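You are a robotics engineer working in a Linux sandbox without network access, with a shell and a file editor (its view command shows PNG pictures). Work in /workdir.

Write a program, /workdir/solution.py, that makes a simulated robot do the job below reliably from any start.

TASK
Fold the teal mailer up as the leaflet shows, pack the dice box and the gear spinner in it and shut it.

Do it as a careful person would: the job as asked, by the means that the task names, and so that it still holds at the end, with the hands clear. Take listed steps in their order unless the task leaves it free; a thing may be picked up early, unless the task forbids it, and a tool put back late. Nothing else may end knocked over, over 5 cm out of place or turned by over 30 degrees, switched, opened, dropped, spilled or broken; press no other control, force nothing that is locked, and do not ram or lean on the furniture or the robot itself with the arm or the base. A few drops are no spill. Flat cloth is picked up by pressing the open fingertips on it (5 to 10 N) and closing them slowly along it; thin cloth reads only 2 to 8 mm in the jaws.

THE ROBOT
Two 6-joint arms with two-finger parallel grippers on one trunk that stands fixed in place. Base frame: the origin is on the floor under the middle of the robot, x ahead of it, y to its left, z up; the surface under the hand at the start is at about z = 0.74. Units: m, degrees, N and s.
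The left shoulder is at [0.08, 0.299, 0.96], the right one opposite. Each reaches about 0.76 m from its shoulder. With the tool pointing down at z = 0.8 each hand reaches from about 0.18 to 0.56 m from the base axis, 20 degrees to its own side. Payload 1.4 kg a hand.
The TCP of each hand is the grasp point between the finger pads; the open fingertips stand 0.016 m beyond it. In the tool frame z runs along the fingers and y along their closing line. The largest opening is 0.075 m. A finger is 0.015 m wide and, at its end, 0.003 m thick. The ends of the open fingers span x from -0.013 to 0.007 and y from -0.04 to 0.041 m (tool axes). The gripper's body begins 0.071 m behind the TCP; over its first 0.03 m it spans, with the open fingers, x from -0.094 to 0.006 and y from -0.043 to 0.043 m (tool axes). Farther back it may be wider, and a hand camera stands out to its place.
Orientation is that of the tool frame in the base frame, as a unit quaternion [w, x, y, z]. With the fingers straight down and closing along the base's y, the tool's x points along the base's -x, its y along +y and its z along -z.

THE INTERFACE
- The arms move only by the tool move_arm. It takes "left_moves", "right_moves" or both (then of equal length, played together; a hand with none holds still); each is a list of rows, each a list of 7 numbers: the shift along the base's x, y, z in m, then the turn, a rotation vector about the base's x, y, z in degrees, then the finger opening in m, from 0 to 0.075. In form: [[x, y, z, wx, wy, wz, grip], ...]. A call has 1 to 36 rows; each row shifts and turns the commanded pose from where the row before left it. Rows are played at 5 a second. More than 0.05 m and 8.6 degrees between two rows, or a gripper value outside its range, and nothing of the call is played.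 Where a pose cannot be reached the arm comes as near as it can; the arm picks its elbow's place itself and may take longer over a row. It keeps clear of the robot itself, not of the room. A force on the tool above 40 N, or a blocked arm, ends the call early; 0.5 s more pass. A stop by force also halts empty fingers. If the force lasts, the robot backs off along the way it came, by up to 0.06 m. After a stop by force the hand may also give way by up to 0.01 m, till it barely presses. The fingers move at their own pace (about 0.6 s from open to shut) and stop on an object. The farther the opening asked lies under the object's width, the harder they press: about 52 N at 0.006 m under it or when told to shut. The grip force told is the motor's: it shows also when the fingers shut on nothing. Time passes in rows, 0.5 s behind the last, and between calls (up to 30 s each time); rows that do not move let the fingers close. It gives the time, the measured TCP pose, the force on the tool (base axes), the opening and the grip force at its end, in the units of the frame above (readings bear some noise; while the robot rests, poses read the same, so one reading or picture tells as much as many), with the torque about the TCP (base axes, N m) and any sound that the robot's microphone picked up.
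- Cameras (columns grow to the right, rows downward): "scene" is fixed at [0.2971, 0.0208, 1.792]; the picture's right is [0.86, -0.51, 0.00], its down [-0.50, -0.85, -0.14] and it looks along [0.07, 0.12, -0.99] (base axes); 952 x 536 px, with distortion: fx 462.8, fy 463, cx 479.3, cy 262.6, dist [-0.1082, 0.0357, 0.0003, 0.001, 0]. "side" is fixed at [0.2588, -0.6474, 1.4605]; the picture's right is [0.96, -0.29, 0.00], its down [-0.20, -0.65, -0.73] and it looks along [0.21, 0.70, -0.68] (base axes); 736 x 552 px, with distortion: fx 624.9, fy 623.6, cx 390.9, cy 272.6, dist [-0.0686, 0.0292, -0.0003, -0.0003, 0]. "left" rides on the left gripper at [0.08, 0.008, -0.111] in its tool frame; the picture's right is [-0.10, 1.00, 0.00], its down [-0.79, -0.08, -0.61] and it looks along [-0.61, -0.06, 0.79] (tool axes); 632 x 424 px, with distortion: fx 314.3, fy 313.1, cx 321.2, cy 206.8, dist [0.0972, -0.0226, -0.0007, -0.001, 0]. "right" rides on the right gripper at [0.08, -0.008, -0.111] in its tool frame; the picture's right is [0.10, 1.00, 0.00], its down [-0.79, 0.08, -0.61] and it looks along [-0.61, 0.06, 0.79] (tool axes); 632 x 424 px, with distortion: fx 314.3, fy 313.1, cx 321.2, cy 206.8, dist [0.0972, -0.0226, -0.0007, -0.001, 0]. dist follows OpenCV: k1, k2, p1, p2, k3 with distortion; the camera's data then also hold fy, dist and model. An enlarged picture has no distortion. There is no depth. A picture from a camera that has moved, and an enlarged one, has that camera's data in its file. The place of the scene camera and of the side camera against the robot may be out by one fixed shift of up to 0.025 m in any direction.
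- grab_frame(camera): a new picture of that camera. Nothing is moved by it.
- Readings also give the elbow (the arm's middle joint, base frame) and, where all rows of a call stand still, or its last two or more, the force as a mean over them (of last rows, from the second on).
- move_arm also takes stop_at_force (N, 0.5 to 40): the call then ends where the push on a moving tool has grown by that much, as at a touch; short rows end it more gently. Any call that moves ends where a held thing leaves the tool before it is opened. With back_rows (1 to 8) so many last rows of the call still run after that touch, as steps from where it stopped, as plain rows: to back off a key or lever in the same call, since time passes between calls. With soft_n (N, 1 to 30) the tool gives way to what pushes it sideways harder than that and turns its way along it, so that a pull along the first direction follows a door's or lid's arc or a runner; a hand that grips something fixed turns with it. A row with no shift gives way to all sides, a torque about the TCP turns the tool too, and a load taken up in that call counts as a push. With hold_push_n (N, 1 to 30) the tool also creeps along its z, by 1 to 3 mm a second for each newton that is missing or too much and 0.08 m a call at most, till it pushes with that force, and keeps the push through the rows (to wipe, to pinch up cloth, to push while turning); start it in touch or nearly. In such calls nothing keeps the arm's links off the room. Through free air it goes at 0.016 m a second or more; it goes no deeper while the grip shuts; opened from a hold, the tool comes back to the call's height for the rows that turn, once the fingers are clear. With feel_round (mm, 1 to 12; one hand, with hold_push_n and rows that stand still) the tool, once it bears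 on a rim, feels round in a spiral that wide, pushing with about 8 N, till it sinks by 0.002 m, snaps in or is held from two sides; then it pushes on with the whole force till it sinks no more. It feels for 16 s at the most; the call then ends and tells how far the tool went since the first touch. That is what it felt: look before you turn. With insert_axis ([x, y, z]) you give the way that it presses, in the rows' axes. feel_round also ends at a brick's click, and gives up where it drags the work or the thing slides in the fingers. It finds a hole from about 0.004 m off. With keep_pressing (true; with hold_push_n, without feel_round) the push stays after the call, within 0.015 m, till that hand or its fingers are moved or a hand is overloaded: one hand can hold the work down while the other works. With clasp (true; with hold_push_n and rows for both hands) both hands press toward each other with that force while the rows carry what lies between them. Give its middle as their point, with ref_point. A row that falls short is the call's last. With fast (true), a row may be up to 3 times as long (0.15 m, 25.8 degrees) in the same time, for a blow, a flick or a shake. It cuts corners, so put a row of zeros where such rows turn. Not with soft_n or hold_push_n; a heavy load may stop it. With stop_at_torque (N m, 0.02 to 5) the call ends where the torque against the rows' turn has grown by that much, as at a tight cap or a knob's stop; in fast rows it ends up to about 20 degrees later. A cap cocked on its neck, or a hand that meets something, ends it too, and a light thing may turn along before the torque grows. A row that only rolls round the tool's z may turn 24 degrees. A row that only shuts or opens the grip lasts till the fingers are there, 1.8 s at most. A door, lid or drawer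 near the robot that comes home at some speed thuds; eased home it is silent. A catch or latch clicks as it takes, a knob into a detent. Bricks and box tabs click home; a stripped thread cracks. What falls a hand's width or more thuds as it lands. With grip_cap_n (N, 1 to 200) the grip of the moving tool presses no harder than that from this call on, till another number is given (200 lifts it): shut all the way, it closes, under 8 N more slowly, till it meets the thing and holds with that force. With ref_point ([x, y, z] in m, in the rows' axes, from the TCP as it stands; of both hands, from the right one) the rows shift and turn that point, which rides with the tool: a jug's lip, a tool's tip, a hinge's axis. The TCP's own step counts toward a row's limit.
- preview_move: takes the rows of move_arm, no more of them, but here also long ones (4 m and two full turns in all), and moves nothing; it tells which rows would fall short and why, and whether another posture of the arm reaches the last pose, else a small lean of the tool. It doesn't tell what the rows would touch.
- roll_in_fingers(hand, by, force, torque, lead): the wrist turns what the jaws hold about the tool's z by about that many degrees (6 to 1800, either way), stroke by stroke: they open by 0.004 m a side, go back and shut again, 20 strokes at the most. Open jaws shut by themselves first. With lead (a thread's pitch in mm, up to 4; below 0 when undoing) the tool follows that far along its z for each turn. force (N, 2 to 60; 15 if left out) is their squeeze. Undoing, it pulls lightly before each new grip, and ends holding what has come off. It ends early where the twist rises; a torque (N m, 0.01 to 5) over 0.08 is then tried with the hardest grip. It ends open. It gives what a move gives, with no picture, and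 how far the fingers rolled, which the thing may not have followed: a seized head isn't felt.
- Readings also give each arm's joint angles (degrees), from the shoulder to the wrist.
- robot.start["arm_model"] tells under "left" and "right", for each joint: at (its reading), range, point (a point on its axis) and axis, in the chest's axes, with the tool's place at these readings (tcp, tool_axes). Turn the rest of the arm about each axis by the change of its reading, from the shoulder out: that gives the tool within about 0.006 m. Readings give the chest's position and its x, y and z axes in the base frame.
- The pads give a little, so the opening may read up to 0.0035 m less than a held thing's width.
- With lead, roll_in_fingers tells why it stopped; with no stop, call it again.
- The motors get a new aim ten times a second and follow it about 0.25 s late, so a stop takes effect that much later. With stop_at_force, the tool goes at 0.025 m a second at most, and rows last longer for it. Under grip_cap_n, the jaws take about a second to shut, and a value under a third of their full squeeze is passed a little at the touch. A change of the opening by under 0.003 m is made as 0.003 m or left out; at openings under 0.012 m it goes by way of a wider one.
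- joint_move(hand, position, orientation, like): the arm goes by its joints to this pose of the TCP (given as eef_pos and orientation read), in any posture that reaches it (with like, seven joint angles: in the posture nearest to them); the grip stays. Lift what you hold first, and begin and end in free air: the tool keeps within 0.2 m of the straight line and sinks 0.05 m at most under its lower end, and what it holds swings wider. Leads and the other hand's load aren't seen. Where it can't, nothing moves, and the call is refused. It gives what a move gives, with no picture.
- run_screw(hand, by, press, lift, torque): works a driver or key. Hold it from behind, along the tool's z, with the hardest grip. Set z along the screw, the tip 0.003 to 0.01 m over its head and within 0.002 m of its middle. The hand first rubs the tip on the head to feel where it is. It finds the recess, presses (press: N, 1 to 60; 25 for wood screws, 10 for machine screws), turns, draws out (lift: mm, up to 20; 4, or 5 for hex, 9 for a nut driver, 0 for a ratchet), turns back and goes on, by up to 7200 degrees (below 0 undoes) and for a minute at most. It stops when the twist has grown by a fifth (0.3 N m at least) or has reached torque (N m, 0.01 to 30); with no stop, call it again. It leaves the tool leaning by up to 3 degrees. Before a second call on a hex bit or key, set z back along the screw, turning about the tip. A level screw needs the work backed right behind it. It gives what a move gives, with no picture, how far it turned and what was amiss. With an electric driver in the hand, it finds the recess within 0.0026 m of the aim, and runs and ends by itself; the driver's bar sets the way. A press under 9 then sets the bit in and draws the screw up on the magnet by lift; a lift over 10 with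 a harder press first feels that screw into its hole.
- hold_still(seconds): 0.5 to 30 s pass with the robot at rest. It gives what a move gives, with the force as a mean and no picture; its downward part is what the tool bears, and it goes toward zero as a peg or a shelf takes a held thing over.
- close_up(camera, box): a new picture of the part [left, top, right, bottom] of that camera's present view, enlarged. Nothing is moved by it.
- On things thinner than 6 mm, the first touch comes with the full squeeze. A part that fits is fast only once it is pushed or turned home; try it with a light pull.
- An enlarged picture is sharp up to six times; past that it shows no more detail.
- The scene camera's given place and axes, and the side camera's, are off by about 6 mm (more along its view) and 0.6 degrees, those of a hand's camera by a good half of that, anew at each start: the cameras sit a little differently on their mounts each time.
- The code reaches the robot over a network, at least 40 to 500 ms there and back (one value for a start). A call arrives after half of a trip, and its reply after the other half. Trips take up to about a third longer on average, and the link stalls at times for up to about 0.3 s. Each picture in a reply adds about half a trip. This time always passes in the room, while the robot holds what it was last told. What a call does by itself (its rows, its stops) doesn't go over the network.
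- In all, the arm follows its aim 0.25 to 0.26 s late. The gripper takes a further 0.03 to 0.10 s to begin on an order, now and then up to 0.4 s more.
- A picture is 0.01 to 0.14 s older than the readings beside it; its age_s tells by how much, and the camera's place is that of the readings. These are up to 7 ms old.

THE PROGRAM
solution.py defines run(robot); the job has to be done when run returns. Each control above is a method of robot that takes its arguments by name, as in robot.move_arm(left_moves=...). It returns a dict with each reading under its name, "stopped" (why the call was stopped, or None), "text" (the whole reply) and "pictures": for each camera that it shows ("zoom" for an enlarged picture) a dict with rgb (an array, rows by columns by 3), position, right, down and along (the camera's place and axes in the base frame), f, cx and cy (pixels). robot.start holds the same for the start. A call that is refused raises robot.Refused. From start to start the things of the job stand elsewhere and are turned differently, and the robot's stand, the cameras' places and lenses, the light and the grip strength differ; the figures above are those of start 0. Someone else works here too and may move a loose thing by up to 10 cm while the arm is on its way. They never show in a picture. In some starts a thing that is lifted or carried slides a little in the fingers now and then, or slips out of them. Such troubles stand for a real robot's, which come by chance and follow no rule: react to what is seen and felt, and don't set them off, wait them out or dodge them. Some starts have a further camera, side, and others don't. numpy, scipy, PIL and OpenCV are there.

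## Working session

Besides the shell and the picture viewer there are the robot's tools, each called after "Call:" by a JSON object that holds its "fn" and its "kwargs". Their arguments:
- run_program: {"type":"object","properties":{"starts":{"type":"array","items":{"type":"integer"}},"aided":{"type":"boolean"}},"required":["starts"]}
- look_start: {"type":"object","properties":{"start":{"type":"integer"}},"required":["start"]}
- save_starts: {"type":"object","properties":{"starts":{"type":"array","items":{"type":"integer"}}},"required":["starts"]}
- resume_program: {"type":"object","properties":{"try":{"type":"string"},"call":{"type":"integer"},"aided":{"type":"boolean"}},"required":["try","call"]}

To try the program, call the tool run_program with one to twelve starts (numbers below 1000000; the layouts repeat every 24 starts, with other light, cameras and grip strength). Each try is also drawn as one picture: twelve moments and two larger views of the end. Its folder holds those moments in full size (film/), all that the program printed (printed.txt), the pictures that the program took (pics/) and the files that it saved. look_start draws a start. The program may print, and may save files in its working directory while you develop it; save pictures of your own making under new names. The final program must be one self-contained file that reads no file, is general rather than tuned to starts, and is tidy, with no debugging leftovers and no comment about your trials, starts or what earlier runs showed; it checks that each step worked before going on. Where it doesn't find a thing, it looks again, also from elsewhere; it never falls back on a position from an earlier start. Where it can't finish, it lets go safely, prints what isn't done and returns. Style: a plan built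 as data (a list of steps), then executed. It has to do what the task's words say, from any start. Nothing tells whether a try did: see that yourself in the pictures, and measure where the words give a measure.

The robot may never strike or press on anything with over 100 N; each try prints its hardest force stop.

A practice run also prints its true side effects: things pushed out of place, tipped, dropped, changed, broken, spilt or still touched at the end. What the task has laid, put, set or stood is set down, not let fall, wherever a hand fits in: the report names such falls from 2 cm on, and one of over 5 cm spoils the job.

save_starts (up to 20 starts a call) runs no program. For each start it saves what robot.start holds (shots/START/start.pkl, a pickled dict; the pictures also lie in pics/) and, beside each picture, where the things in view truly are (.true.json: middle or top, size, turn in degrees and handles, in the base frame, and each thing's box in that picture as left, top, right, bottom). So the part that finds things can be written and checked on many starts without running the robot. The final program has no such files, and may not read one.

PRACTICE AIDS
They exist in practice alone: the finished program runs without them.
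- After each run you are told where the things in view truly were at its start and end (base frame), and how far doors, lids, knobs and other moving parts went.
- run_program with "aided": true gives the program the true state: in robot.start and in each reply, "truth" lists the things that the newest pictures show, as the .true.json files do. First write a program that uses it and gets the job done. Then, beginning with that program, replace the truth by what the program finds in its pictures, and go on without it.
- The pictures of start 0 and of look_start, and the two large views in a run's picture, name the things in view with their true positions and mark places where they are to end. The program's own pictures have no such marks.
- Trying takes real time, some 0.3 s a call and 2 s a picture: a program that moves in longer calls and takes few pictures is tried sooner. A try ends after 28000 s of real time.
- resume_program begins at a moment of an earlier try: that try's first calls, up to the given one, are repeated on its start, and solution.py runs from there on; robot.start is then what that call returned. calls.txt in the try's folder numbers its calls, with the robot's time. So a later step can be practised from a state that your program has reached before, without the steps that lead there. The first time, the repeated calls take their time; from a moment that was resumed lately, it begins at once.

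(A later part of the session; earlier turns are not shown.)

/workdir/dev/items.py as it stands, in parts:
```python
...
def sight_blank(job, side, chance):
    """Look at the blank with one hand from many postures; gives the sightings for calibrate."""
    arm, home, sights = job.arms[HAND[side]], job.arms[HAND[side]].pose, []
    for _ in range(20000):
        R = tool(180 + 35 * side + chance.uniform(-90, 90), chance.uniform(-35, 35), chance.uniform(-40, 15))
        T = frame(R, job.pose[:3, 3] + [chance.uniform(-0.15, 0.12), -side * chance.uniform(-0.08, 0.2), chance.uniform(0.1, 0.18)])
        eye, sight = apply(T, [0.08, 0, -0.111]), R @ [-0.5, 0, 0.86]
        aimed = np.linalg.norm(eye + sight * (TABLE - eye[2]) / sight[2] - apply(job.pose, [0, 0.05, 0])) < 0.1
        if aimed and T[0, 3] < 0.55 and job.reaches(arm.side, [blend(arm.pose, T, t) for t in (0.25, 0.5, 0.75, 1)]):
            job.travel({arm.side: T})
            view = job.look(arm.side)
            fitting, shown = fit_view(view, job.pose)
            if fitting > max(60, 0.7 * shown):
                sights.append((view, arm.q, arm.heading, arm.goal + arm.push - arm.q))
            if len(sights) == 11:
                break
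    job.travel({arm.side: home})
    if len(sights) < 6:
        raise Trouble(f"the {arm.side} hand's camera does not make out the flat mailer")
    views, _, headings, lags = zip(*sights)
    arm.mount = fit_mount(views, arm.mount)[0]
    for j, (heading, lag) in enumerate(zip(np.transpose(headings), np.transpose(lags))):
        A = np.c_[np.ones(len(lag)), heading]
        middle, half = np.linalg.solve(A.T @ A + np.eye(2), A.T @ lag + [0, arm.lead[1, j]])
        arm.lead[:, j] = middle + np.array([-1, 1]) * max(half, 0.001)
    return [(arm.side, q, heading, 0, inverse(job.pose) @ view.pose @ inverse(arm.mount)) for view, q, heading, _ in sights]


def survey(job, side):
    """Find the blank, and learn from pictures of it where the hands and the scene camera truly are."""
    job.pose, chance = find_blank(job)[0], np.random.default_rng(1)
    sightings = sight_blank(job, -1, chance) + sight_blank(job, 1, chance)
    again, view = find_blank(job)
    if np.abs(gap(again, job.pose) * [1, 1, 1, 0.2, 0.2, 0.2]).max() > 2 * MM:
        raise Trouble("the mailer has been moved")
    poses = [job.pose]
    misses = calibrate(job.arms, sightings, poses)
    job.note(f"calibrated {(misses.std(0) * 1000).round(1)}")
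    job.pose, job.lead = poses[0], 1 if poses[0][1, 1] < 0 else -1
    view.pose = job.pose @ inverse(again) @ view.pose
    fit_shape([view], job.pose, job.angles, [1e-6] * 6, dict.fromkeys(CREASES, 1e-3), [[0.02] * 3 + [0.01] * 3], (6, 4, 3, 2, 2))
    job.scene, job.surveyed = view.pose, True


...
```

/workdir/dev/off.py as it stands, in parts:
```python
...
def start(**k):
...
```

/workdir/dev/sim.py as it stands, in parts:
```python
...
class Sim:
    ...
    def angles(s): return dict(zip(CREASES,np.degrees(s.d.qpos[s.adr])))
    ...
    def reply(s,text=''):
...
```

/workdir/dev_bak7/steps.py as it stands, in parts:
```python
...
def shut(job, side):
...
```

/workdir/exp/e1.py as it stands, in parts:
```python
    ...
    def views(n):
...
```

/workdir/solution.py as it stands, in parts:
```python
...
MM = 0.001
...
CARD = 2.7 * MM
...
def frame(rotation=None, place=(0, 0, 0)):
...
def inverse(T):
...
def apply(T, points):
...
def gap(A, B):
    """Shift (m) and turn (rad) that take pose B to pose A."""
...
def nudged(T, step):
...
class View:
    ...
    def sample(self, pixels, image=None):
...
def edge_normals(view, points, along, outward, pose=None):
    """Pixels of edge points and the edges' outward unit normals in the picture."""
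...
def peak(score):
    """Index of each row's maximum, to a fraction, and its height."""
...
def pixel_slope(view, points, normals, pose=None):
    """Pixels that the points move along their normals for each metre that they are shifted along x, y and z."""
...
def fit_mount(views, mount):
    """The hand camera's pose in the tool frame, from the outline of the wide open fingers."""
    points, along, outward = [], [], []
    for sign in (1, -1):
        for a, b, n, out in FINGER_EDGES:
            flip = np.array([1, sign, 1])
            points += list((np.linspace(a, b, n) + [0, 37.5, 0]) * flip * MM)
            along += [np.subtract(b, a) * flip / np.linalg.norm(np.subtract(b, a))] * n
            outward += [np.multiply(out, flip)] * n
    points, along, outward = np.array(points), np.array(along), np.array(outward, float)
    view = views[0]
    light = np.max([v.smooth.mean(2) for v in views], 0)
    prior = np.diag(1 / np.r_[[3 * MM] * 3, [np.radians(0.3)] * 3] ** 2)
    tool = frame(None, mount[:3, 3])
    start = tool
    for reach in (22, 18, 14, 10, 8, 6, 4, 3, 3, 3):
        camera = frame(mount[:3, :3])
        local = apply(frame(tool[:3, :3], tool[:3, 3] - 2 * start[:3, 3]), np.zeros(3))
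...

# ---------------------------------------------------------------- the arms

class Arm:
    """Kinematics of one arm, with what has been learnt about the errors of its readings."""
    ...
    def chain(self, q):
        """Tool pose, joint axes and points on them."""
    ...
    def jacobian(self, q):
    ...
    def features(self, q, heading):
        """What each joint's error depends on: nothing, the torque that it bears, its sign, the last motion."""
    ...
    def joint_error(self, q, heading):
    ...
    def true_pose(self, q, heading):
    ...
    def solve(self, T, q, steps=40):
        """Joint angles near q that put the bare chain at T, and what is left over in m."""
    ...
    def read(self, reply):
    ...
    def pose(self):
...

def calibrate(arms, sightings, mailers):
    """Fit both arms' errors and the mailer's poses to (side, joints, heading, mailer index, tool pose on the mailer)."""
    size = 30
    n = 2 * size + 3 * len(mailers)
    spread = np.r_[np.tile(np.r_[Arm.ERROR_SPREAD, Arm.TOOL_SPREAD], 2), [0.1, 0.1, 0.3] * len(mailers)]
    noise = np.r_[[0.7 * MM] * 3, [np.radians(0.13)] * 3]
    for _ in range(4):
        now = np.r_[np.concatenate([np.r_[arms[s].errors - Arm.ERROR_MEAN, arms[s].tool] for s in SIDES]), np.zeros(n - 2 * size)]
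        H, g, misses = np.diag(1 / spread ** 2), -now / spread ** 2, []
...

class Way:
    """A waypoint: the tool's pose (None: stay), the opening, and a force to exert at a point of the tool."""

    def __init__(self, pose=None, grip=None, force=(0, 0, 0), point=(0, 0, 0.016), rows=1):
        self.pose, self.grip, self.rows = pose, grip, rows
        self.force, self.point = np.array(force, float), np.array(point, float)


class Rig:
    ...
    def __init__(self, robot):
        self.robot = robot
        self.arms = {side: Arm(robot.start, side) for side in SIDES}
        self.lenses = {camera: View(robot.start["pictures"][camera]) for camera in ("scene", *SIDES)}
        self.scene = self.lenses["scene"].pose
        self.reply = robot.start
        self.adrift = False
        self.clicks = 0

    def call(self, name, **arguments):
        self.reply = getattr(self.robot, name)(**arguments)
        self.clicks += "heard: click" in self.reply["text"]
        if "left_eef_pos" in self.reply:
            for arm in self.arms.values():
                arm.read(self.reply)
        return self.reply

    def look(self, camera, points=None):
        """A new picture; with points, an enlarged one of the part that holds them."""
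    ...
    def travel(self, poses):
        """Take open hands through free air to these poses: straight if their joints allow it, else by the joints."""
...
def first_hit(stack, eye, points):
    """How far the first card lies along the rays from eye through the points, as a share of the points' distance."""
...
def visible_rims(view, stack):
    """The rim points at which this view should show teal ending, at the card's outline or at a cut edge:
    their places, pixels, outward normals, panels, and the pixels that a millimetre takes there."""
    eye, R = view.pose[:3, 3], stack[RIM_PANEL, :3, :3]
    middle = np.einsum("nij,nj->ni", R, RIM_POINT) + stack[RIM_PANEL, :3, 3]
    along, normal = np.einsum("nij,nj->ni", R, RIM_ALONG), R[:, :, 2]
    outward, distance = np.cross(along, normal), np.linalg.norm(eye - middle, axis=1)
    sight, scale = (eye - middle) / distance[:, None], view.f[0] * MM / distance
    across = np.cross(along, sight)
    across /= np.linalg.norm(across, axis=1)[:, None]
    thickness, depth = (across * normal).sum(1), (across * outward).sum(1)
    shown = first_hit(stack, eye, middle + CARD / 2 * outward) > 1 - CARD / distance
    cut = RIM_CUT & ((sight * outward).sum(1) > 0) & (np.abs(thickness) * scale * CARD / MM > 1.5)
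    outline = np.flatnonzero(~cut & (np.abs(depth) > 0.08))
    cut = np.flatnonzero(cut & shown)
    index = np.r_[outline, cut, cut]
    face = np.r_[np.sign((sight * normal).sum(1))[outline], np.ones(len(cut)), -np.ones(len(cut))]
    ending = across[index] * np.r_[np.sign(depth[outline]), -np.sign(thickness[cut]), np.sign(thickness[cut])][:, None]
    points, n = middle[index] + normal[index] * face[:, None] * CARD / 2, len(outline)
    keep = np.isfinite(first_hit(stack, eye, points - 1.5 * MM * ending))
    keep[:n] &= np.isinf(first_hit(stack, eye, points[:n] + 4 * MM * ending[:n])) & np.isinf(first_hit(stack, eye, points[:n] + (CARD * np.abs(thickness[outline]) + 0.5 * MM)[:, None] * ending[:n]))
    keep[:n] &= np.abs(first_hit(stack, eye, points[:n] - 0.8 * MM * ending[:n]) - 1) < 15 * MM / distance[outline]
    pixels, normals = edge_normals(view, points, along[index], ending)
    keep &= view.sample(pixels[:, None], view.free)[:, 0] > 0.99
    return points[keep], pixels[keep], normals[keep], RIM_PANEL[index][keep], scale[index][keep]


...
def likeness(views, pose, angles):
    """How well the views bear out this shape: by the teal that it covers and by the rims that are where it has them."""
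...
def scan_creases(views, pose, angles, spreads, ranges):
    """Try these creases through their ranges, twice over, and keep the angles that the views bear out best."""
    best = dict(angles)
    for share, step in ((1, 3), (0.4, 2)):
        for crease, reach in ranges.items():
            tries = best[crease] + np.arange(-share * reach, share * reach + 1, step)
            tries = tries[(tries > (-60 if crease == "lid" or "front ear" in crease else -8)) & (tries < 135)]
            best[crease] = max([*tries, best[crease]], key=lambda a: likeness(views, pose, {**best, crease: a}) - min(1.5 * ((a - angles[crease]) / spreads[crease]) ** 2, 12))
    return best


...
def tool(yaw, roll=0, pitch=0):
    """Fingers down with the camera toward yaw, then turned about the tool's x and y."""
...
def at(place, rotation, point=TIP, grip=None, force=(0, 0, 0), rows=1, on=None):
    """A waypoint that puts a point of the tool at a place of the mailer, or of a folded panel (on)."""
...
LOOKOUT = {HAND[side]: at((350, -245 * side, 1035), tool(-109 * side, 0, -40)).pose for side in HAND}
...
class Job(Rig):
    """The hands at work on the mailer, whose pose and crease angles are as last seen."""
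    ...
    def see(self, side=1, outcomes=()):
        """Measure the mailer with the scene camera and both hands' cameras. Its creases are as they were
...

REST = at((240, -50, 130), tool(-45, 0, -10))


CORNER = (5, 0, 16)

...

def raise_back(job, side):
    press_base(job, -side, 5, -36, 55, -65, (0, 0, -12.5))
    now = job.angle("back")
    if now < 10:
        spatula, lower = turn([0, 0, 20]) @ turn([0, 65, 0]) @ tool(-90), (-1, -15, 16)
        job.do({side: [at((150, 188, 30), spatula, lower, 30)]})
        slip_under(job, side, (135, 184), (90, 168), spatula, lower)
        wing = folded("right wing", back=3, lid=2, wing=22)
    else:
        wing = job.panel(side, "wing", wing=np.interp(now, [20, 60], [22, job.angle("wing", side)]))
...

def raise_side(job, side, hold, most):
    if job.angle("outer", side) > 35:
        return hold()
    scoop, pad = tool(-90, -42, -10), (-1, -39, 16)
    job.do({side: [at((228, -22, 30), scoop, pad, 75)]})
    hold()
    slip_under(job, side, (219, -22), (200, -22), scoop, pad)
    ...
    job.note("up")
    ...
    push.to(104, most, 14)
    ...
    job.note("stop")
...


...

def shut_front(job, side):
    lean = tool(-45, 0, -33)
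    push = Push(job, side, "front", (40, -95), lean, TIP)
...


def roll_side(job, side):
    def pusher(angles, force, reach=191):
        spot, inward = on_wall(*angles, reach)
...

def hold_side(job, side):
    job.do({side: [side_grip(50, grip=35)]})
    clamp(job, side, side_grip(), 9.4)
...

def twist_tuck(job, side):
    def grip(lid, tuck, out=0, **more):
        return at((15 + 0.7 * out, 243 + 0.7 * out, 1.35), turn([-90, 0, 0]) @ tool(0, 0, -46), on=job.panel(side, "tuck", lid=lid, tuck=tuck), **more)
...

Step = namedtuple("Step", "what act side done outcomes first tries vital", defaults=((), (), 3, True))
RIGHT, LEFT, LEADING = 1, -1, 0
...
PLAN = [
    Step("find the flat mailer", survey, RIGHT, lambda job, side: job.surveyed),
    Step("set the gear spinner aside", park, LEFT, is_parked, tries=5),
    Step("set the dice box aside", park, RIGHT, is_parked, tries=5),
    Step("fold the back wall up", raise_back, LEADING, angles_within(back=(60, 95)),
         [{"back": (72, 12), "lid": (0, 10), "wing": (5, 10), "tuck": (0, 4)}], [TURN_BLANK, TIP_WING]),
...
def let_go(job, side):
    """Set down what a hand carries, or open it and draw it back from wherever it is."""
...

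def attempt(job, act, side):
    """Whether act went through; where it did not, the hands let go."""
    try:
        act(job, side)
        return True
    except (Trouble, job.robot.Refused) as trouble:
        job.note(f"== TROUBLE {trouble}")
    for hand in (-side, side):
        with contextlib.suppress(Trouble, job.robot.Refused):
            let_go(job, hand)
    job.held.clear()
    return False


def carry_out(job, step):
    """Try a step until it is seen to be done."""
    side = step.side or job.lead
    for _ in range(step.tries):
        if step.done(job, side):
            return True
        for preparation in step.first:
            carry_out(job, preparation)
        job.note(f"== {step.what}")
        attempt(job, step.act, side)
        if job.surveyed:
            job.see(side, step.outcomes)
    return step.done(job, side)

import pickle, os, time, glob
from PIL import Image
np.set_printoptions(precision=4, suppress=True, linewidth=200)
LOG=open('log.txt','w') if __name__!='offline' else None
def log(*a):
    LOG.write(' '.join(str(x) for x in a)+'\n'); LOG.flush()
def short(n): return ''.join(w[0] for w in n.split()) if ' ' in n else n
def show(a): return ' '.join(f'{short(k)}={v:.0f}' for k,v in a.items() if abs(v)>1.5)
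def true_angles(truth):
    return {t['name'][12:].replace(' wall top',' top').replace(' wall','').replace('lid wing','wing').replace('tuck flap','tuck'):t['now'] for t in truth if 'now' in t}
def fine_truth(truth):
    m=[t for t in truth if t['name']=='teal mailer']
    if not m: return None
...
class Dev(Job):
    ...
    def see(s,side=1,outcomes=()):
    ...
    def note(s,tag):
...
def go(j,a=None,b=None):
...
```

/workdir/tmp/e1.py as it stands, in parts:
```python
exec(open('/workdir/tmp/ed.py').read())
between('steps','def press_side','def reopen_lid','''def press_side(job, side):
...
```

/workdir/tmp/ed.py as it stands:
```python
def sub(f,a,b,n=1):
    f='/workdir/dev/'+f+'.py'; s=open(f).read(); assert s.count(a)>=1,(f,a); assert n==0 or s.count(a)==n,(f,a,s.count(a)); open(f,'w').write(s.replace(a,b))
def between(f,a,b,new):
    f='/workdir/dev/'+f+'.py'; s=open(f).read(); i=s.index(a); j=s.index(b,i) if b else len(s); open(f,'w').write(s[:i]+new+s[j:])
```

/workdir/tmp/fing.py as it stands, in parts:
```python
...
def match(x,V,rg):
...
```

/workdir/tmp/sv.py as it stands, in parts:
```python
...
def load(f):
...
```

```bash
cd /workdir; cat > tmp/e.py <<'E'
exec(open('tmp/ed.py').read())
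between('core','    points, along, outward = np.array(points), np.array(along), np.array(outward, float)','# ---------------------------------------------------------------- the arms','''    points, along, outward = np.array(points) - mount[:3, 3], np.array(along), np.array(outward, float)
    view, light = views[0], np.max([v.smooth.mean(2) for v in views], 0)
    prior = np.diag(1 / np.r_[[3 * MM] * 3, [np.radians(0.3)] * 3] ** 2)
    camera, error = frame(mount[:3, :3]), np.eye(4)
    for reach in (22, 18, 14, 10, 8, 6, 4, 3, 3, 3):
        here = apply(error, points)
        uv, n = edge_normals(view, here, along, outward, camera)
        steps = np.arange(-reach - 1, reach + 1.01, 0.5)
        profile = view.sample(uv[:, None] + steps[None, :, None] * n[:, None], light)
        k, height = peak(np.nan_to_num(profile[:, 4:] - profile[:, :-4]))
        miss, slope = 0.5 * k - reach, pixel_slope(view, here, n, camera)
        J, step = np.c_[slope, np.cross(here - error[:3, 3], slope)], np.zeros(6)
        for _ in range(5):
            w = (height > 8) / (1 + ((miss - J @ step) / (reach / 6)) ** 2) / (reach / 8) ** 2
            step = np.linalg.solve(J.T @ (J * w[:, None]) + prior, J.T @ (w * miss) - prior @ gap(error, np.eye(4)))
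        error = nudged(error, step)
    return frame(None, mount[:3, 3]) @ inverse(error) @ camera


''')
between('core','def calibrate(','class Way:','''def calibrate(arms, sightings, mailer):
    """Fit both arms' errors to sightings (side, joints, heading, tool pose on the mailer); gives the mailer's pose."""
    starts = {"left": 0, "right": 30}
    spread = np.r_[np.tile(np.r_[Arm.ERROR_SPREAD, Arm.TOOL_SPREAD], 2), 0.1, 0.1, 0.3]
    noise = np.r_[[0.7 * MM] * 3, [np.radians(0.13)] * 3]
    for _ in range(4):
        now = np.concatenate([*(np.r_[arms[s].errors - Arm.ERROR_MEAN, arms[s].tool] for s in starts), np.zeros(3)])
        H, g = np.diag(1 / spread ** 2), -now / spread ** 2
        for side, q, heading, seen in sightings:
            arm, k = arms[side], starts[side]
            T, joint = arm.true_pose(q, heading), arm.jacobian(q + arm.joint_error(q, heading))[1]
            J = np.zeros((6, len(spread)))
            J[:, k:k + 24] = np.hstack([joint * np.radians(f) for f in arm.features(q, heading)])
            J[:3, k + 24:k + 27] = J[3:, k + 27:k + 30] = T[:3, :3]
            J[0, -3] = J[1, -2] = J[5, -1] = -1
            J[:3, -1] = -np.cross([0, 0, 1], T[:3, 3] - mailer[:3, 3])
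            miss = gap(mailer @ seen, T)
            w = 1 / noise ** 2 / (1 + np.mean((miss / noise) ** 2) / 9) ** 0.5
            H += J.T @ (J * w[:, None])
            g += J.T @ (w * miss)
        step = np.linalg.solve(H, g)
        for side, k in starts.items():
            arms[side].errors += step[k:k + 24]
            arms[side].tool += step[k + 24:k + 30]
        mailer = nudged(mailer, np.r_[step[-3:-1], 0, 0, 0, step[-1]])
    return mailer


''')
sub('items','arm.mount = fit_mount(views, arm.mount)[0]','arm.mount = fit_mount(views, arm.mount)')
sub('items','(arm.side, q, heading, 0, inverse','(arm.side, q, heading, inverse')
sub('items','''    poses = [job.pose]
    misses = calibrate(job.arms, sightings, poses)
    job.note(f"calibrated {(misses.std(0) * 1000).round(1)}")
    job.pose, job.lead = poses[0], 1 if poses[0][1, 1] < 0 else -1
''','''    job.pose = calibrate(job.arms, sightings, job.pose)
    job.lead = 1 if job.pose[1, 3 - 2] < 0 else -1
'''.replace('3 - 2','1'))
between('plan','def attempt(','','''def attempt(job, act, side):
    """Do an act; where it cannot go on, both hands let go."""
    try:
        act(job, side)
    except (Trouble, job.robot.Refused) as trouble:
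        job.note(f"== TROUBLE {trouble}")
        print(f"  broken off: {trouble}")
        for hand in (-side, side):
            with contextlib.suppress(Trouble, job.robot.Refused):
                let_go(job, hand)
        job.held.clear()


def carry_out(job, step):
    """Try a step, each time after its preparations, until it is seen to be done."""
    side = step.side or job.lead
    for _ in range(step.tries):
        if step.done(job, side):
            return True
        for preparation in step.first:
            carry_out(job, preparation)
        job.note(f"== {step.what}")
        print(f"{job.time:.0f} s: {step.what}")
        attempt(job, step.act, side)
        if job.surveyed:
            job.see(side, step.outcomes)
    return step.done(job, side)


def run(robot):
    job, undone = Job(robot), list(PLAN)
    try:
        for step in PLAN:
            if carry_out(job, step):
                undone.remove(step)
            elif step.vital:
                break
    except (Trouble, robot.Refused) as trouble:
        print(f"Stopped: {trouble}")
    with contextlib.suppress(Trouble, robot.Refused):
        job.travel(LOOKOUT)
    print("Not done: " + "; ".join(step.what for step in undone) if undone else "The mailer is folded, packed and shut.")
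''')
sub('core','''        self.reply = robot.start
        self.adrift''','''        self.time = robot.start["time"]
        self.adrift''')
sub('core','''        self.reply = getattr(self.robot, name)(**arguments)
        self.clicks += "heard: click" in self.reply["text"]
        if "left_eef_pos" in self.reply:
            for arm in self.arms.values():
                arm.read(self.reply)
        return self.reply
''','''        reply = getattr(self.robot, name)(**arguments)
        self.clicks += "heard: click" in reply["text"]
        if "left_eef_pos" in reply:
            self.time = reply["time"]
            for arm in self.arms.values():
                arm.read(reply)
        return reply
''')
E
python3 tmp/e.py; grep -n "job.lead = " dev/items.py; for m in black autopep8 yapf pyflakes pycodestyle; do python3 -c "import $m" 2>/dev/null && echo have $m; done
cat > dev/head.py <<'E'
"""Folds the teal mailer, packs the dice box and the gear spinner in it and shuts it.

The mailer is a model of hinged panels that is fitted to the pictures after every step. While it
still lies flat it also serves to learn the errors of the arms' readings. The arms are soft, so a
force is exerted by leading their joints beyond where the hand is to be. PLAN, at the end, lists
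the steps, each with the check that tells whether it is done.
"""
E
cat > mkfinal.py <<'E'
import re
s=''.join(open(f'/workdir/dev/{n}.py').read() for n in 'head core model see job steps items plan'.split())
s=re.sub(r'(?m)^ *(self\.)?job\.(note|trace)\(.*\n','',s)
s=re.sub(r'\n{4,}','\n\n\n',s)
open('/workdir/solution.py','w').write(s)
E
python3 mkfinal.py; python3 -m py_compile solution.py; wc solution.py; awk 'length>140' solution.py | wc -l;  awk 'length>150' solution.py | wc -l; python3 - <<'E'
import ast,re
s=open('/workdir/solution.py').read(); t=ast.parse(s)
names=[n.name for n in ast.walk(t) if isinstance(n,(ast.FunctionDef,ast.ClassDef))]+[x.id for n in t.body if isinstance(n,ast.Assign) for tt in n.targets for x in ast.walk(tt) if isinstance(x,ast.Name)]+[n.attr for n in ast.walk(t) if isinstance(n,ast.Attribute) and isinstance(n.ctx,ast.Store)]
print([n for n in set(names) if len(re.findall(r'\b'+n+r'\b',s))<2])
import pickle; print([k for k in pickle.load(open('/workdir/shots/0/start.pkl','rb'))][:6])
E
grep -n "\.force\b" solution.py | grep -v "self.force\|way.force" ; grep -n "arm.force\|\]\.force" solution.py
```

```text
61:    job.lead = 1 if job.pose[1, 1] < 0 else -1
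 1765 11774 89688 solution.py
35
18
[]
['stopped', 'text', 'time', 'left_eef_pos', 'left_orientation', 'left_force']
```

```bash
cd /workdir; cat > mkfinal.py <<'E'
import re,ast
W=128
s=''.join(open(f'/workdir/dev/{n}.py').read() for n in 'head core model see job steps items plan'.split())
s=re.sub(r'(?m)^ *(self\.)?job\.(note|trace)\(.*\n','',s)
s=re.sub(r'(?m)^ *self.force = np.array\(reply.*\n','',s)
s=re.sub(r'\n{4,}','\n\n\n',s)
def scan(line,stack):
    "break candidates (position, open brackets) and the brackets left open"
    stack=list(stack); c=[]; q=None
    for i,ch in enumerate(line):
        if q: q=None if ch==q else q
        elif ch=='"': q=ch
        elif ch=='#': break
        elif ch in '([{': stack.append(i+1)
        elif ch in ')]}': stack.pop()
        elif ch==' ' and stack and line[:i].strip():
            if re.match(r' (for|if) ',line[i:]): c.append((i,list(stack),0))
            elif line[i-1]==',' and not re.search(r'(for|lambda) [\w, ()]*,$',line[:i]): c.append((i,list(stack),1))
            elif re.match(r' (\+|and|or|@) ',line[i:]): c.append((i,list(stack),1.5))
    return c,stack
out=[]; stack=[]; doc=False; todo=s.split('\n')[::-1]
while todo:
    l=todo.pop(); n=l.count('"""')
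    if doc or n:
        if len(l)>W:
            i=l.rfind(' ',0,W-8); todo.append(' '*(len(l)-len(l.lstrip()))+l[i+1:]); l=l[:i]; n=l.count('"""')
        doc^=n==1; out.append(l); continue
    c,after=scan(l,stack)
    if len(l)>W:
        ok=[(len(st)*2+k,-i,st) for i,st,k in c if 35<i<=W and st[-1]<75 and st[-1]+len(l)-i<len(l)-12]
        fit=[x for x in ok if x[2][-1]+len(l)+x[1]-1<=W] or ok
        if fit:
            _,i,after=min(fit); todo.append(' '*after[-1]+l[-i+1:]); l=l[:-i]
    stack=after; out.append(l)
t='\n'.join(out)
strip=lambda x:re.sub(r'(\\n|\s)+',' ',ast.dump(ast.parse(x)))
assert strip(t)==strip(s)
open('/workdir/solution.py','w').write(t)
E
python3 mkfinal.py; wc -l solution.py; awk 'length>130{print NR": "$0}' solution.py
```

```text
1825 solution.py
399:                 if f"{side} hand out of reach" in reply["text"] and np.linalg.norm(gap(arm.chain(arm.goal)[0], arm.reading)[:3]) > 4 * MM:
611:                                    + 4 * MM * ending[:n])) & np.isinf(first_hit(stack, eye, points[:n] + (CARD * np.abs(thickness[outline]) + 0.5 * MM)[:, None] * ending[:n]))
687:                                key=lambda a: likeness(views, pose, {**best, crease: a}) - min(1.5 * ((a - angles[crease]) / spreads[crease]) ** 2, 12))
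```

```bash
cd /workdir; cat > tmp/e.py <<'E'
exec(open('tmp/ed.py').read())
sub('core','''                if f"{side} hand out of reach" in reply["text"] and np.linalg.norm(gap(arm.chain(arm.goal)[0], arm.reading)[:3]) > 4 * MM:
''','''                short = np.linalg.norm(gap(arm.chain(arm.goal)[0], arm.reading)[:3])
                if f"{side} hand out of reach" in reply["text"] and short > 4 * MM:
''')
sub('see','''    keep[:n] &= np.isinf(first_hit(stack, eye, points[:n] + 4 * MM * ending[:n])) & np.isinf(first_hit(stack, eye, points[:n] + (CARD * np.abs(thickness[outline]) + 0.5 * MM)[:, None] * ending[:n]))
''','''    for beyond in (4 * MM, CARD * np.abs(thickness[outline, None]) + 0.5 * MM):
        keep[:n] &= np.isinf(first_hit(stack, eye, points[:n] + beyond * ending[:n]))
''')
sub('see','''    best = dict(angles)
    for share''','''    def merit(crease, angle):
        return likeness(views, pose, {**best, crease: angle}) - min(1.5 * ((angle - angles[crease]) / spreads[crease]) ** 2, 12)

    best = dict(angles)
    for share''')
sub('see','key=lambda a: likeness(views, pose, {**best, crease: a}) - min(1.5 * ((a - angles[crease]) / spreads[crease]) ** 2, 12))','key=lambda angle: merit(crease, angle))')
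sub('steps','''REST = at((240, -50, 130), tool(-45, 0, -10))


CORNER = (5, 0, 16)''','''REST = at((240, -50, 130), tool(-45, 0, -10))
CORNER = (5, 0, 16)  # the corner of the fingertips that touches first when the hand leans''')
for f,d in {
 'def raise_back(job, side):\n':'Take the lid by a wing and swing it far over, so that the back wall stays up; on the way, bring the mailer square.',
 'def raise_side(job, side, hold, most):\n':'Get a finger under the side wall and push it upright with at most this force; hold() brings in the other hand.',
 'def shut_front(job, side):\n':'Push the front wall upright, so that its ear lies where the side wall will roll over it.',
 'def roll_side(job, side):\n':'Bend the side wall inward over the ears and, closing the fingers astride it, roll it down inside.',
 'def hold_side(job, side):\n':'Hold the mailer down by a finished side wall.',
 'def twist_tuck(job, side):\n':'Take the tuck flap by its faces and fold it well over, bending the lid back as it goes.',
 }.items(): sub('steps',f,f+f'    """{d}"""\n')
sub('plan','''Step = namedtuple(''','''# A step: its act for one side, the check that it is done, the crease angles (each with its spread) that it may end in,
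# the steps that prepare each try, how often it is tried, and whether the job has to stop without it.
Step = namedtuple(''')
E
python3 tmp/e.py; python3 mkfinal.py; awk 'length>130' solution.py | wc -l; sed -n '/^Step = /,/^def let_go(/p' solution.py | head -40; cp solution.py final_v1.py; cp -r dev dev_bak10
```

```text
0
Step = namedtuple("Step", "what act side done outcomes first tries vital", defaults=((), (), 3, True))
RIGHT, LEFT, LEADING = 1, -1, 0

TURN_BLANK = Step("turn the flat mailer toward the hands", arrange, LEADING, is_arranged, tries=16)
TIP_WING = Step("tip a wing up", tip_wing, LEADING, is_wing_tipped, [{"wing": (10, 7)}], [TURN_BLANK], 5)
MOVE_OUT = Step("slide the mailer clear of the table's edge", move_out, RIGHT, is_clear_of_edge)
TIP_FRONT = Step("tip the front wall up", tip_front, RIGHT, angles_within(front=(7, 95)), [{"front": (10, 6)}], [MOVE_OUT], 5)
DRAW_NEAR = {side: Step("draw the mailer to where both hands reach it", carry, side, is_at_workplace, tries=2) for side in HAND}
TIP_SIDE = {side: Step(f"tip the {HAND[side]} wall up", tip_side, side, is_side_tipped,
                       [{"inner": (10, 6), "top": (0, 2), "outer": (0, 2)}], [DRAW_NEAR[-side]], 5) for side in HAND}
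FRONT_UP = {"front": (84, 10), "back": (72, 8), "left_front_ear": (-4, 5), "right_front_ear": (-4, 5)}
ROLLED_IN = {"outer": (90, 6), "top": (88, 1), "inner": (92, 1), "front_ear": (90, 1), "back_ear": (90, 1), "front": (88, 6),
             "back": (88, 6)}
SPRUNG_OPEN = {"outer": (52, 10), "top": (50, 3), "inner": (35, 20), "front_ear": (93, 5), "back_ear": (93, 5),
               "front": (84, 6), "back": (80, 6)}
ROLL_SIDE = {side: Step(f"fold the {HAND[side]} wall up and roll it in", fold, side, angles_within(outer=(83, 100)),
                        [ROLLED_IN, SPRUNG_OPEN], [TIP_SIDE[side], DRAW_NEAR[-side]], 4)
             for side, fold in ((RIGHT, first_side), (LEFT, second_side))}
LOCK_SIDE = {side: Step(f"press the {HAND[side]} wall's tab into its slot", click_side, side, is_locked,
                        [ROLLED_IN, SPRUNG_OPEN], [ROLL_SIDE[side]], 4, False) for side in HAND}
FOLD_TUCK = Step("fold the tuck flap", fold_tuck, LEFT, angles_within(tuck=(56, 100)), [{"tuck": (62, 10), "lid": (-15, 10)}],
                 [DRAW_NEAR[LEFT]])
REOPEN_LID = Step("open the half shut lid again", reopen_lid, LEFT, angles_within(lid=(-60, 5)),
                  [{"lid": (-5, 15), "tuck": (58, 8)}])
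SHUT = {"lid": (91, 6), "tuck": (88, 1), "left_wing": (100, 1), "right_wing": (100, 1)}

PLAN = [
    Step("find the flat mailer", survey, RIGHT, lambda job, side: job.surveyed),
    Step("set the gear spinner aside", park, LEFT, is_parked, tries=5),
    Step("set the dice box aside", park, RIGHT, is_parked, tries=5),
    Step("fold the back wall up", raise_back, LEADING, angles_within(back=(60, 95)),
         [{"back": (72, 12), "lid": (0, 10), "wing": (5, 10), "tuck": (0, 4)}], [TURN_BLANK, TIP_WING]),
    Step("fold the front wall up", raise_front, RIGHT, angles_within(front=(60, 95)), [FRONT_UP], [TIP_FRONT]),
    Step("crease the front wall till it stands square", raise_front, RIGHT, angles_within(front=(83, 95)), [FRONT_UP], tries=2,
         vital=False),
    *(Step(f"fold the {HAND[side]} ears in", fold_ears, side, angles_within(front_ear=(80, 120), back_ear=(80, 120)),
           [{"front_ear": (92, 12), "back_ear": (92, 12), "front": (80, 8), "back": (72, 8)}], [DRAW_NEAR[LEFT]])
      for side in (LEFT, RIGHT)),
    ROLL_SIDE[RIGHT],
    LOCK_SIDE[RIGHT],
```

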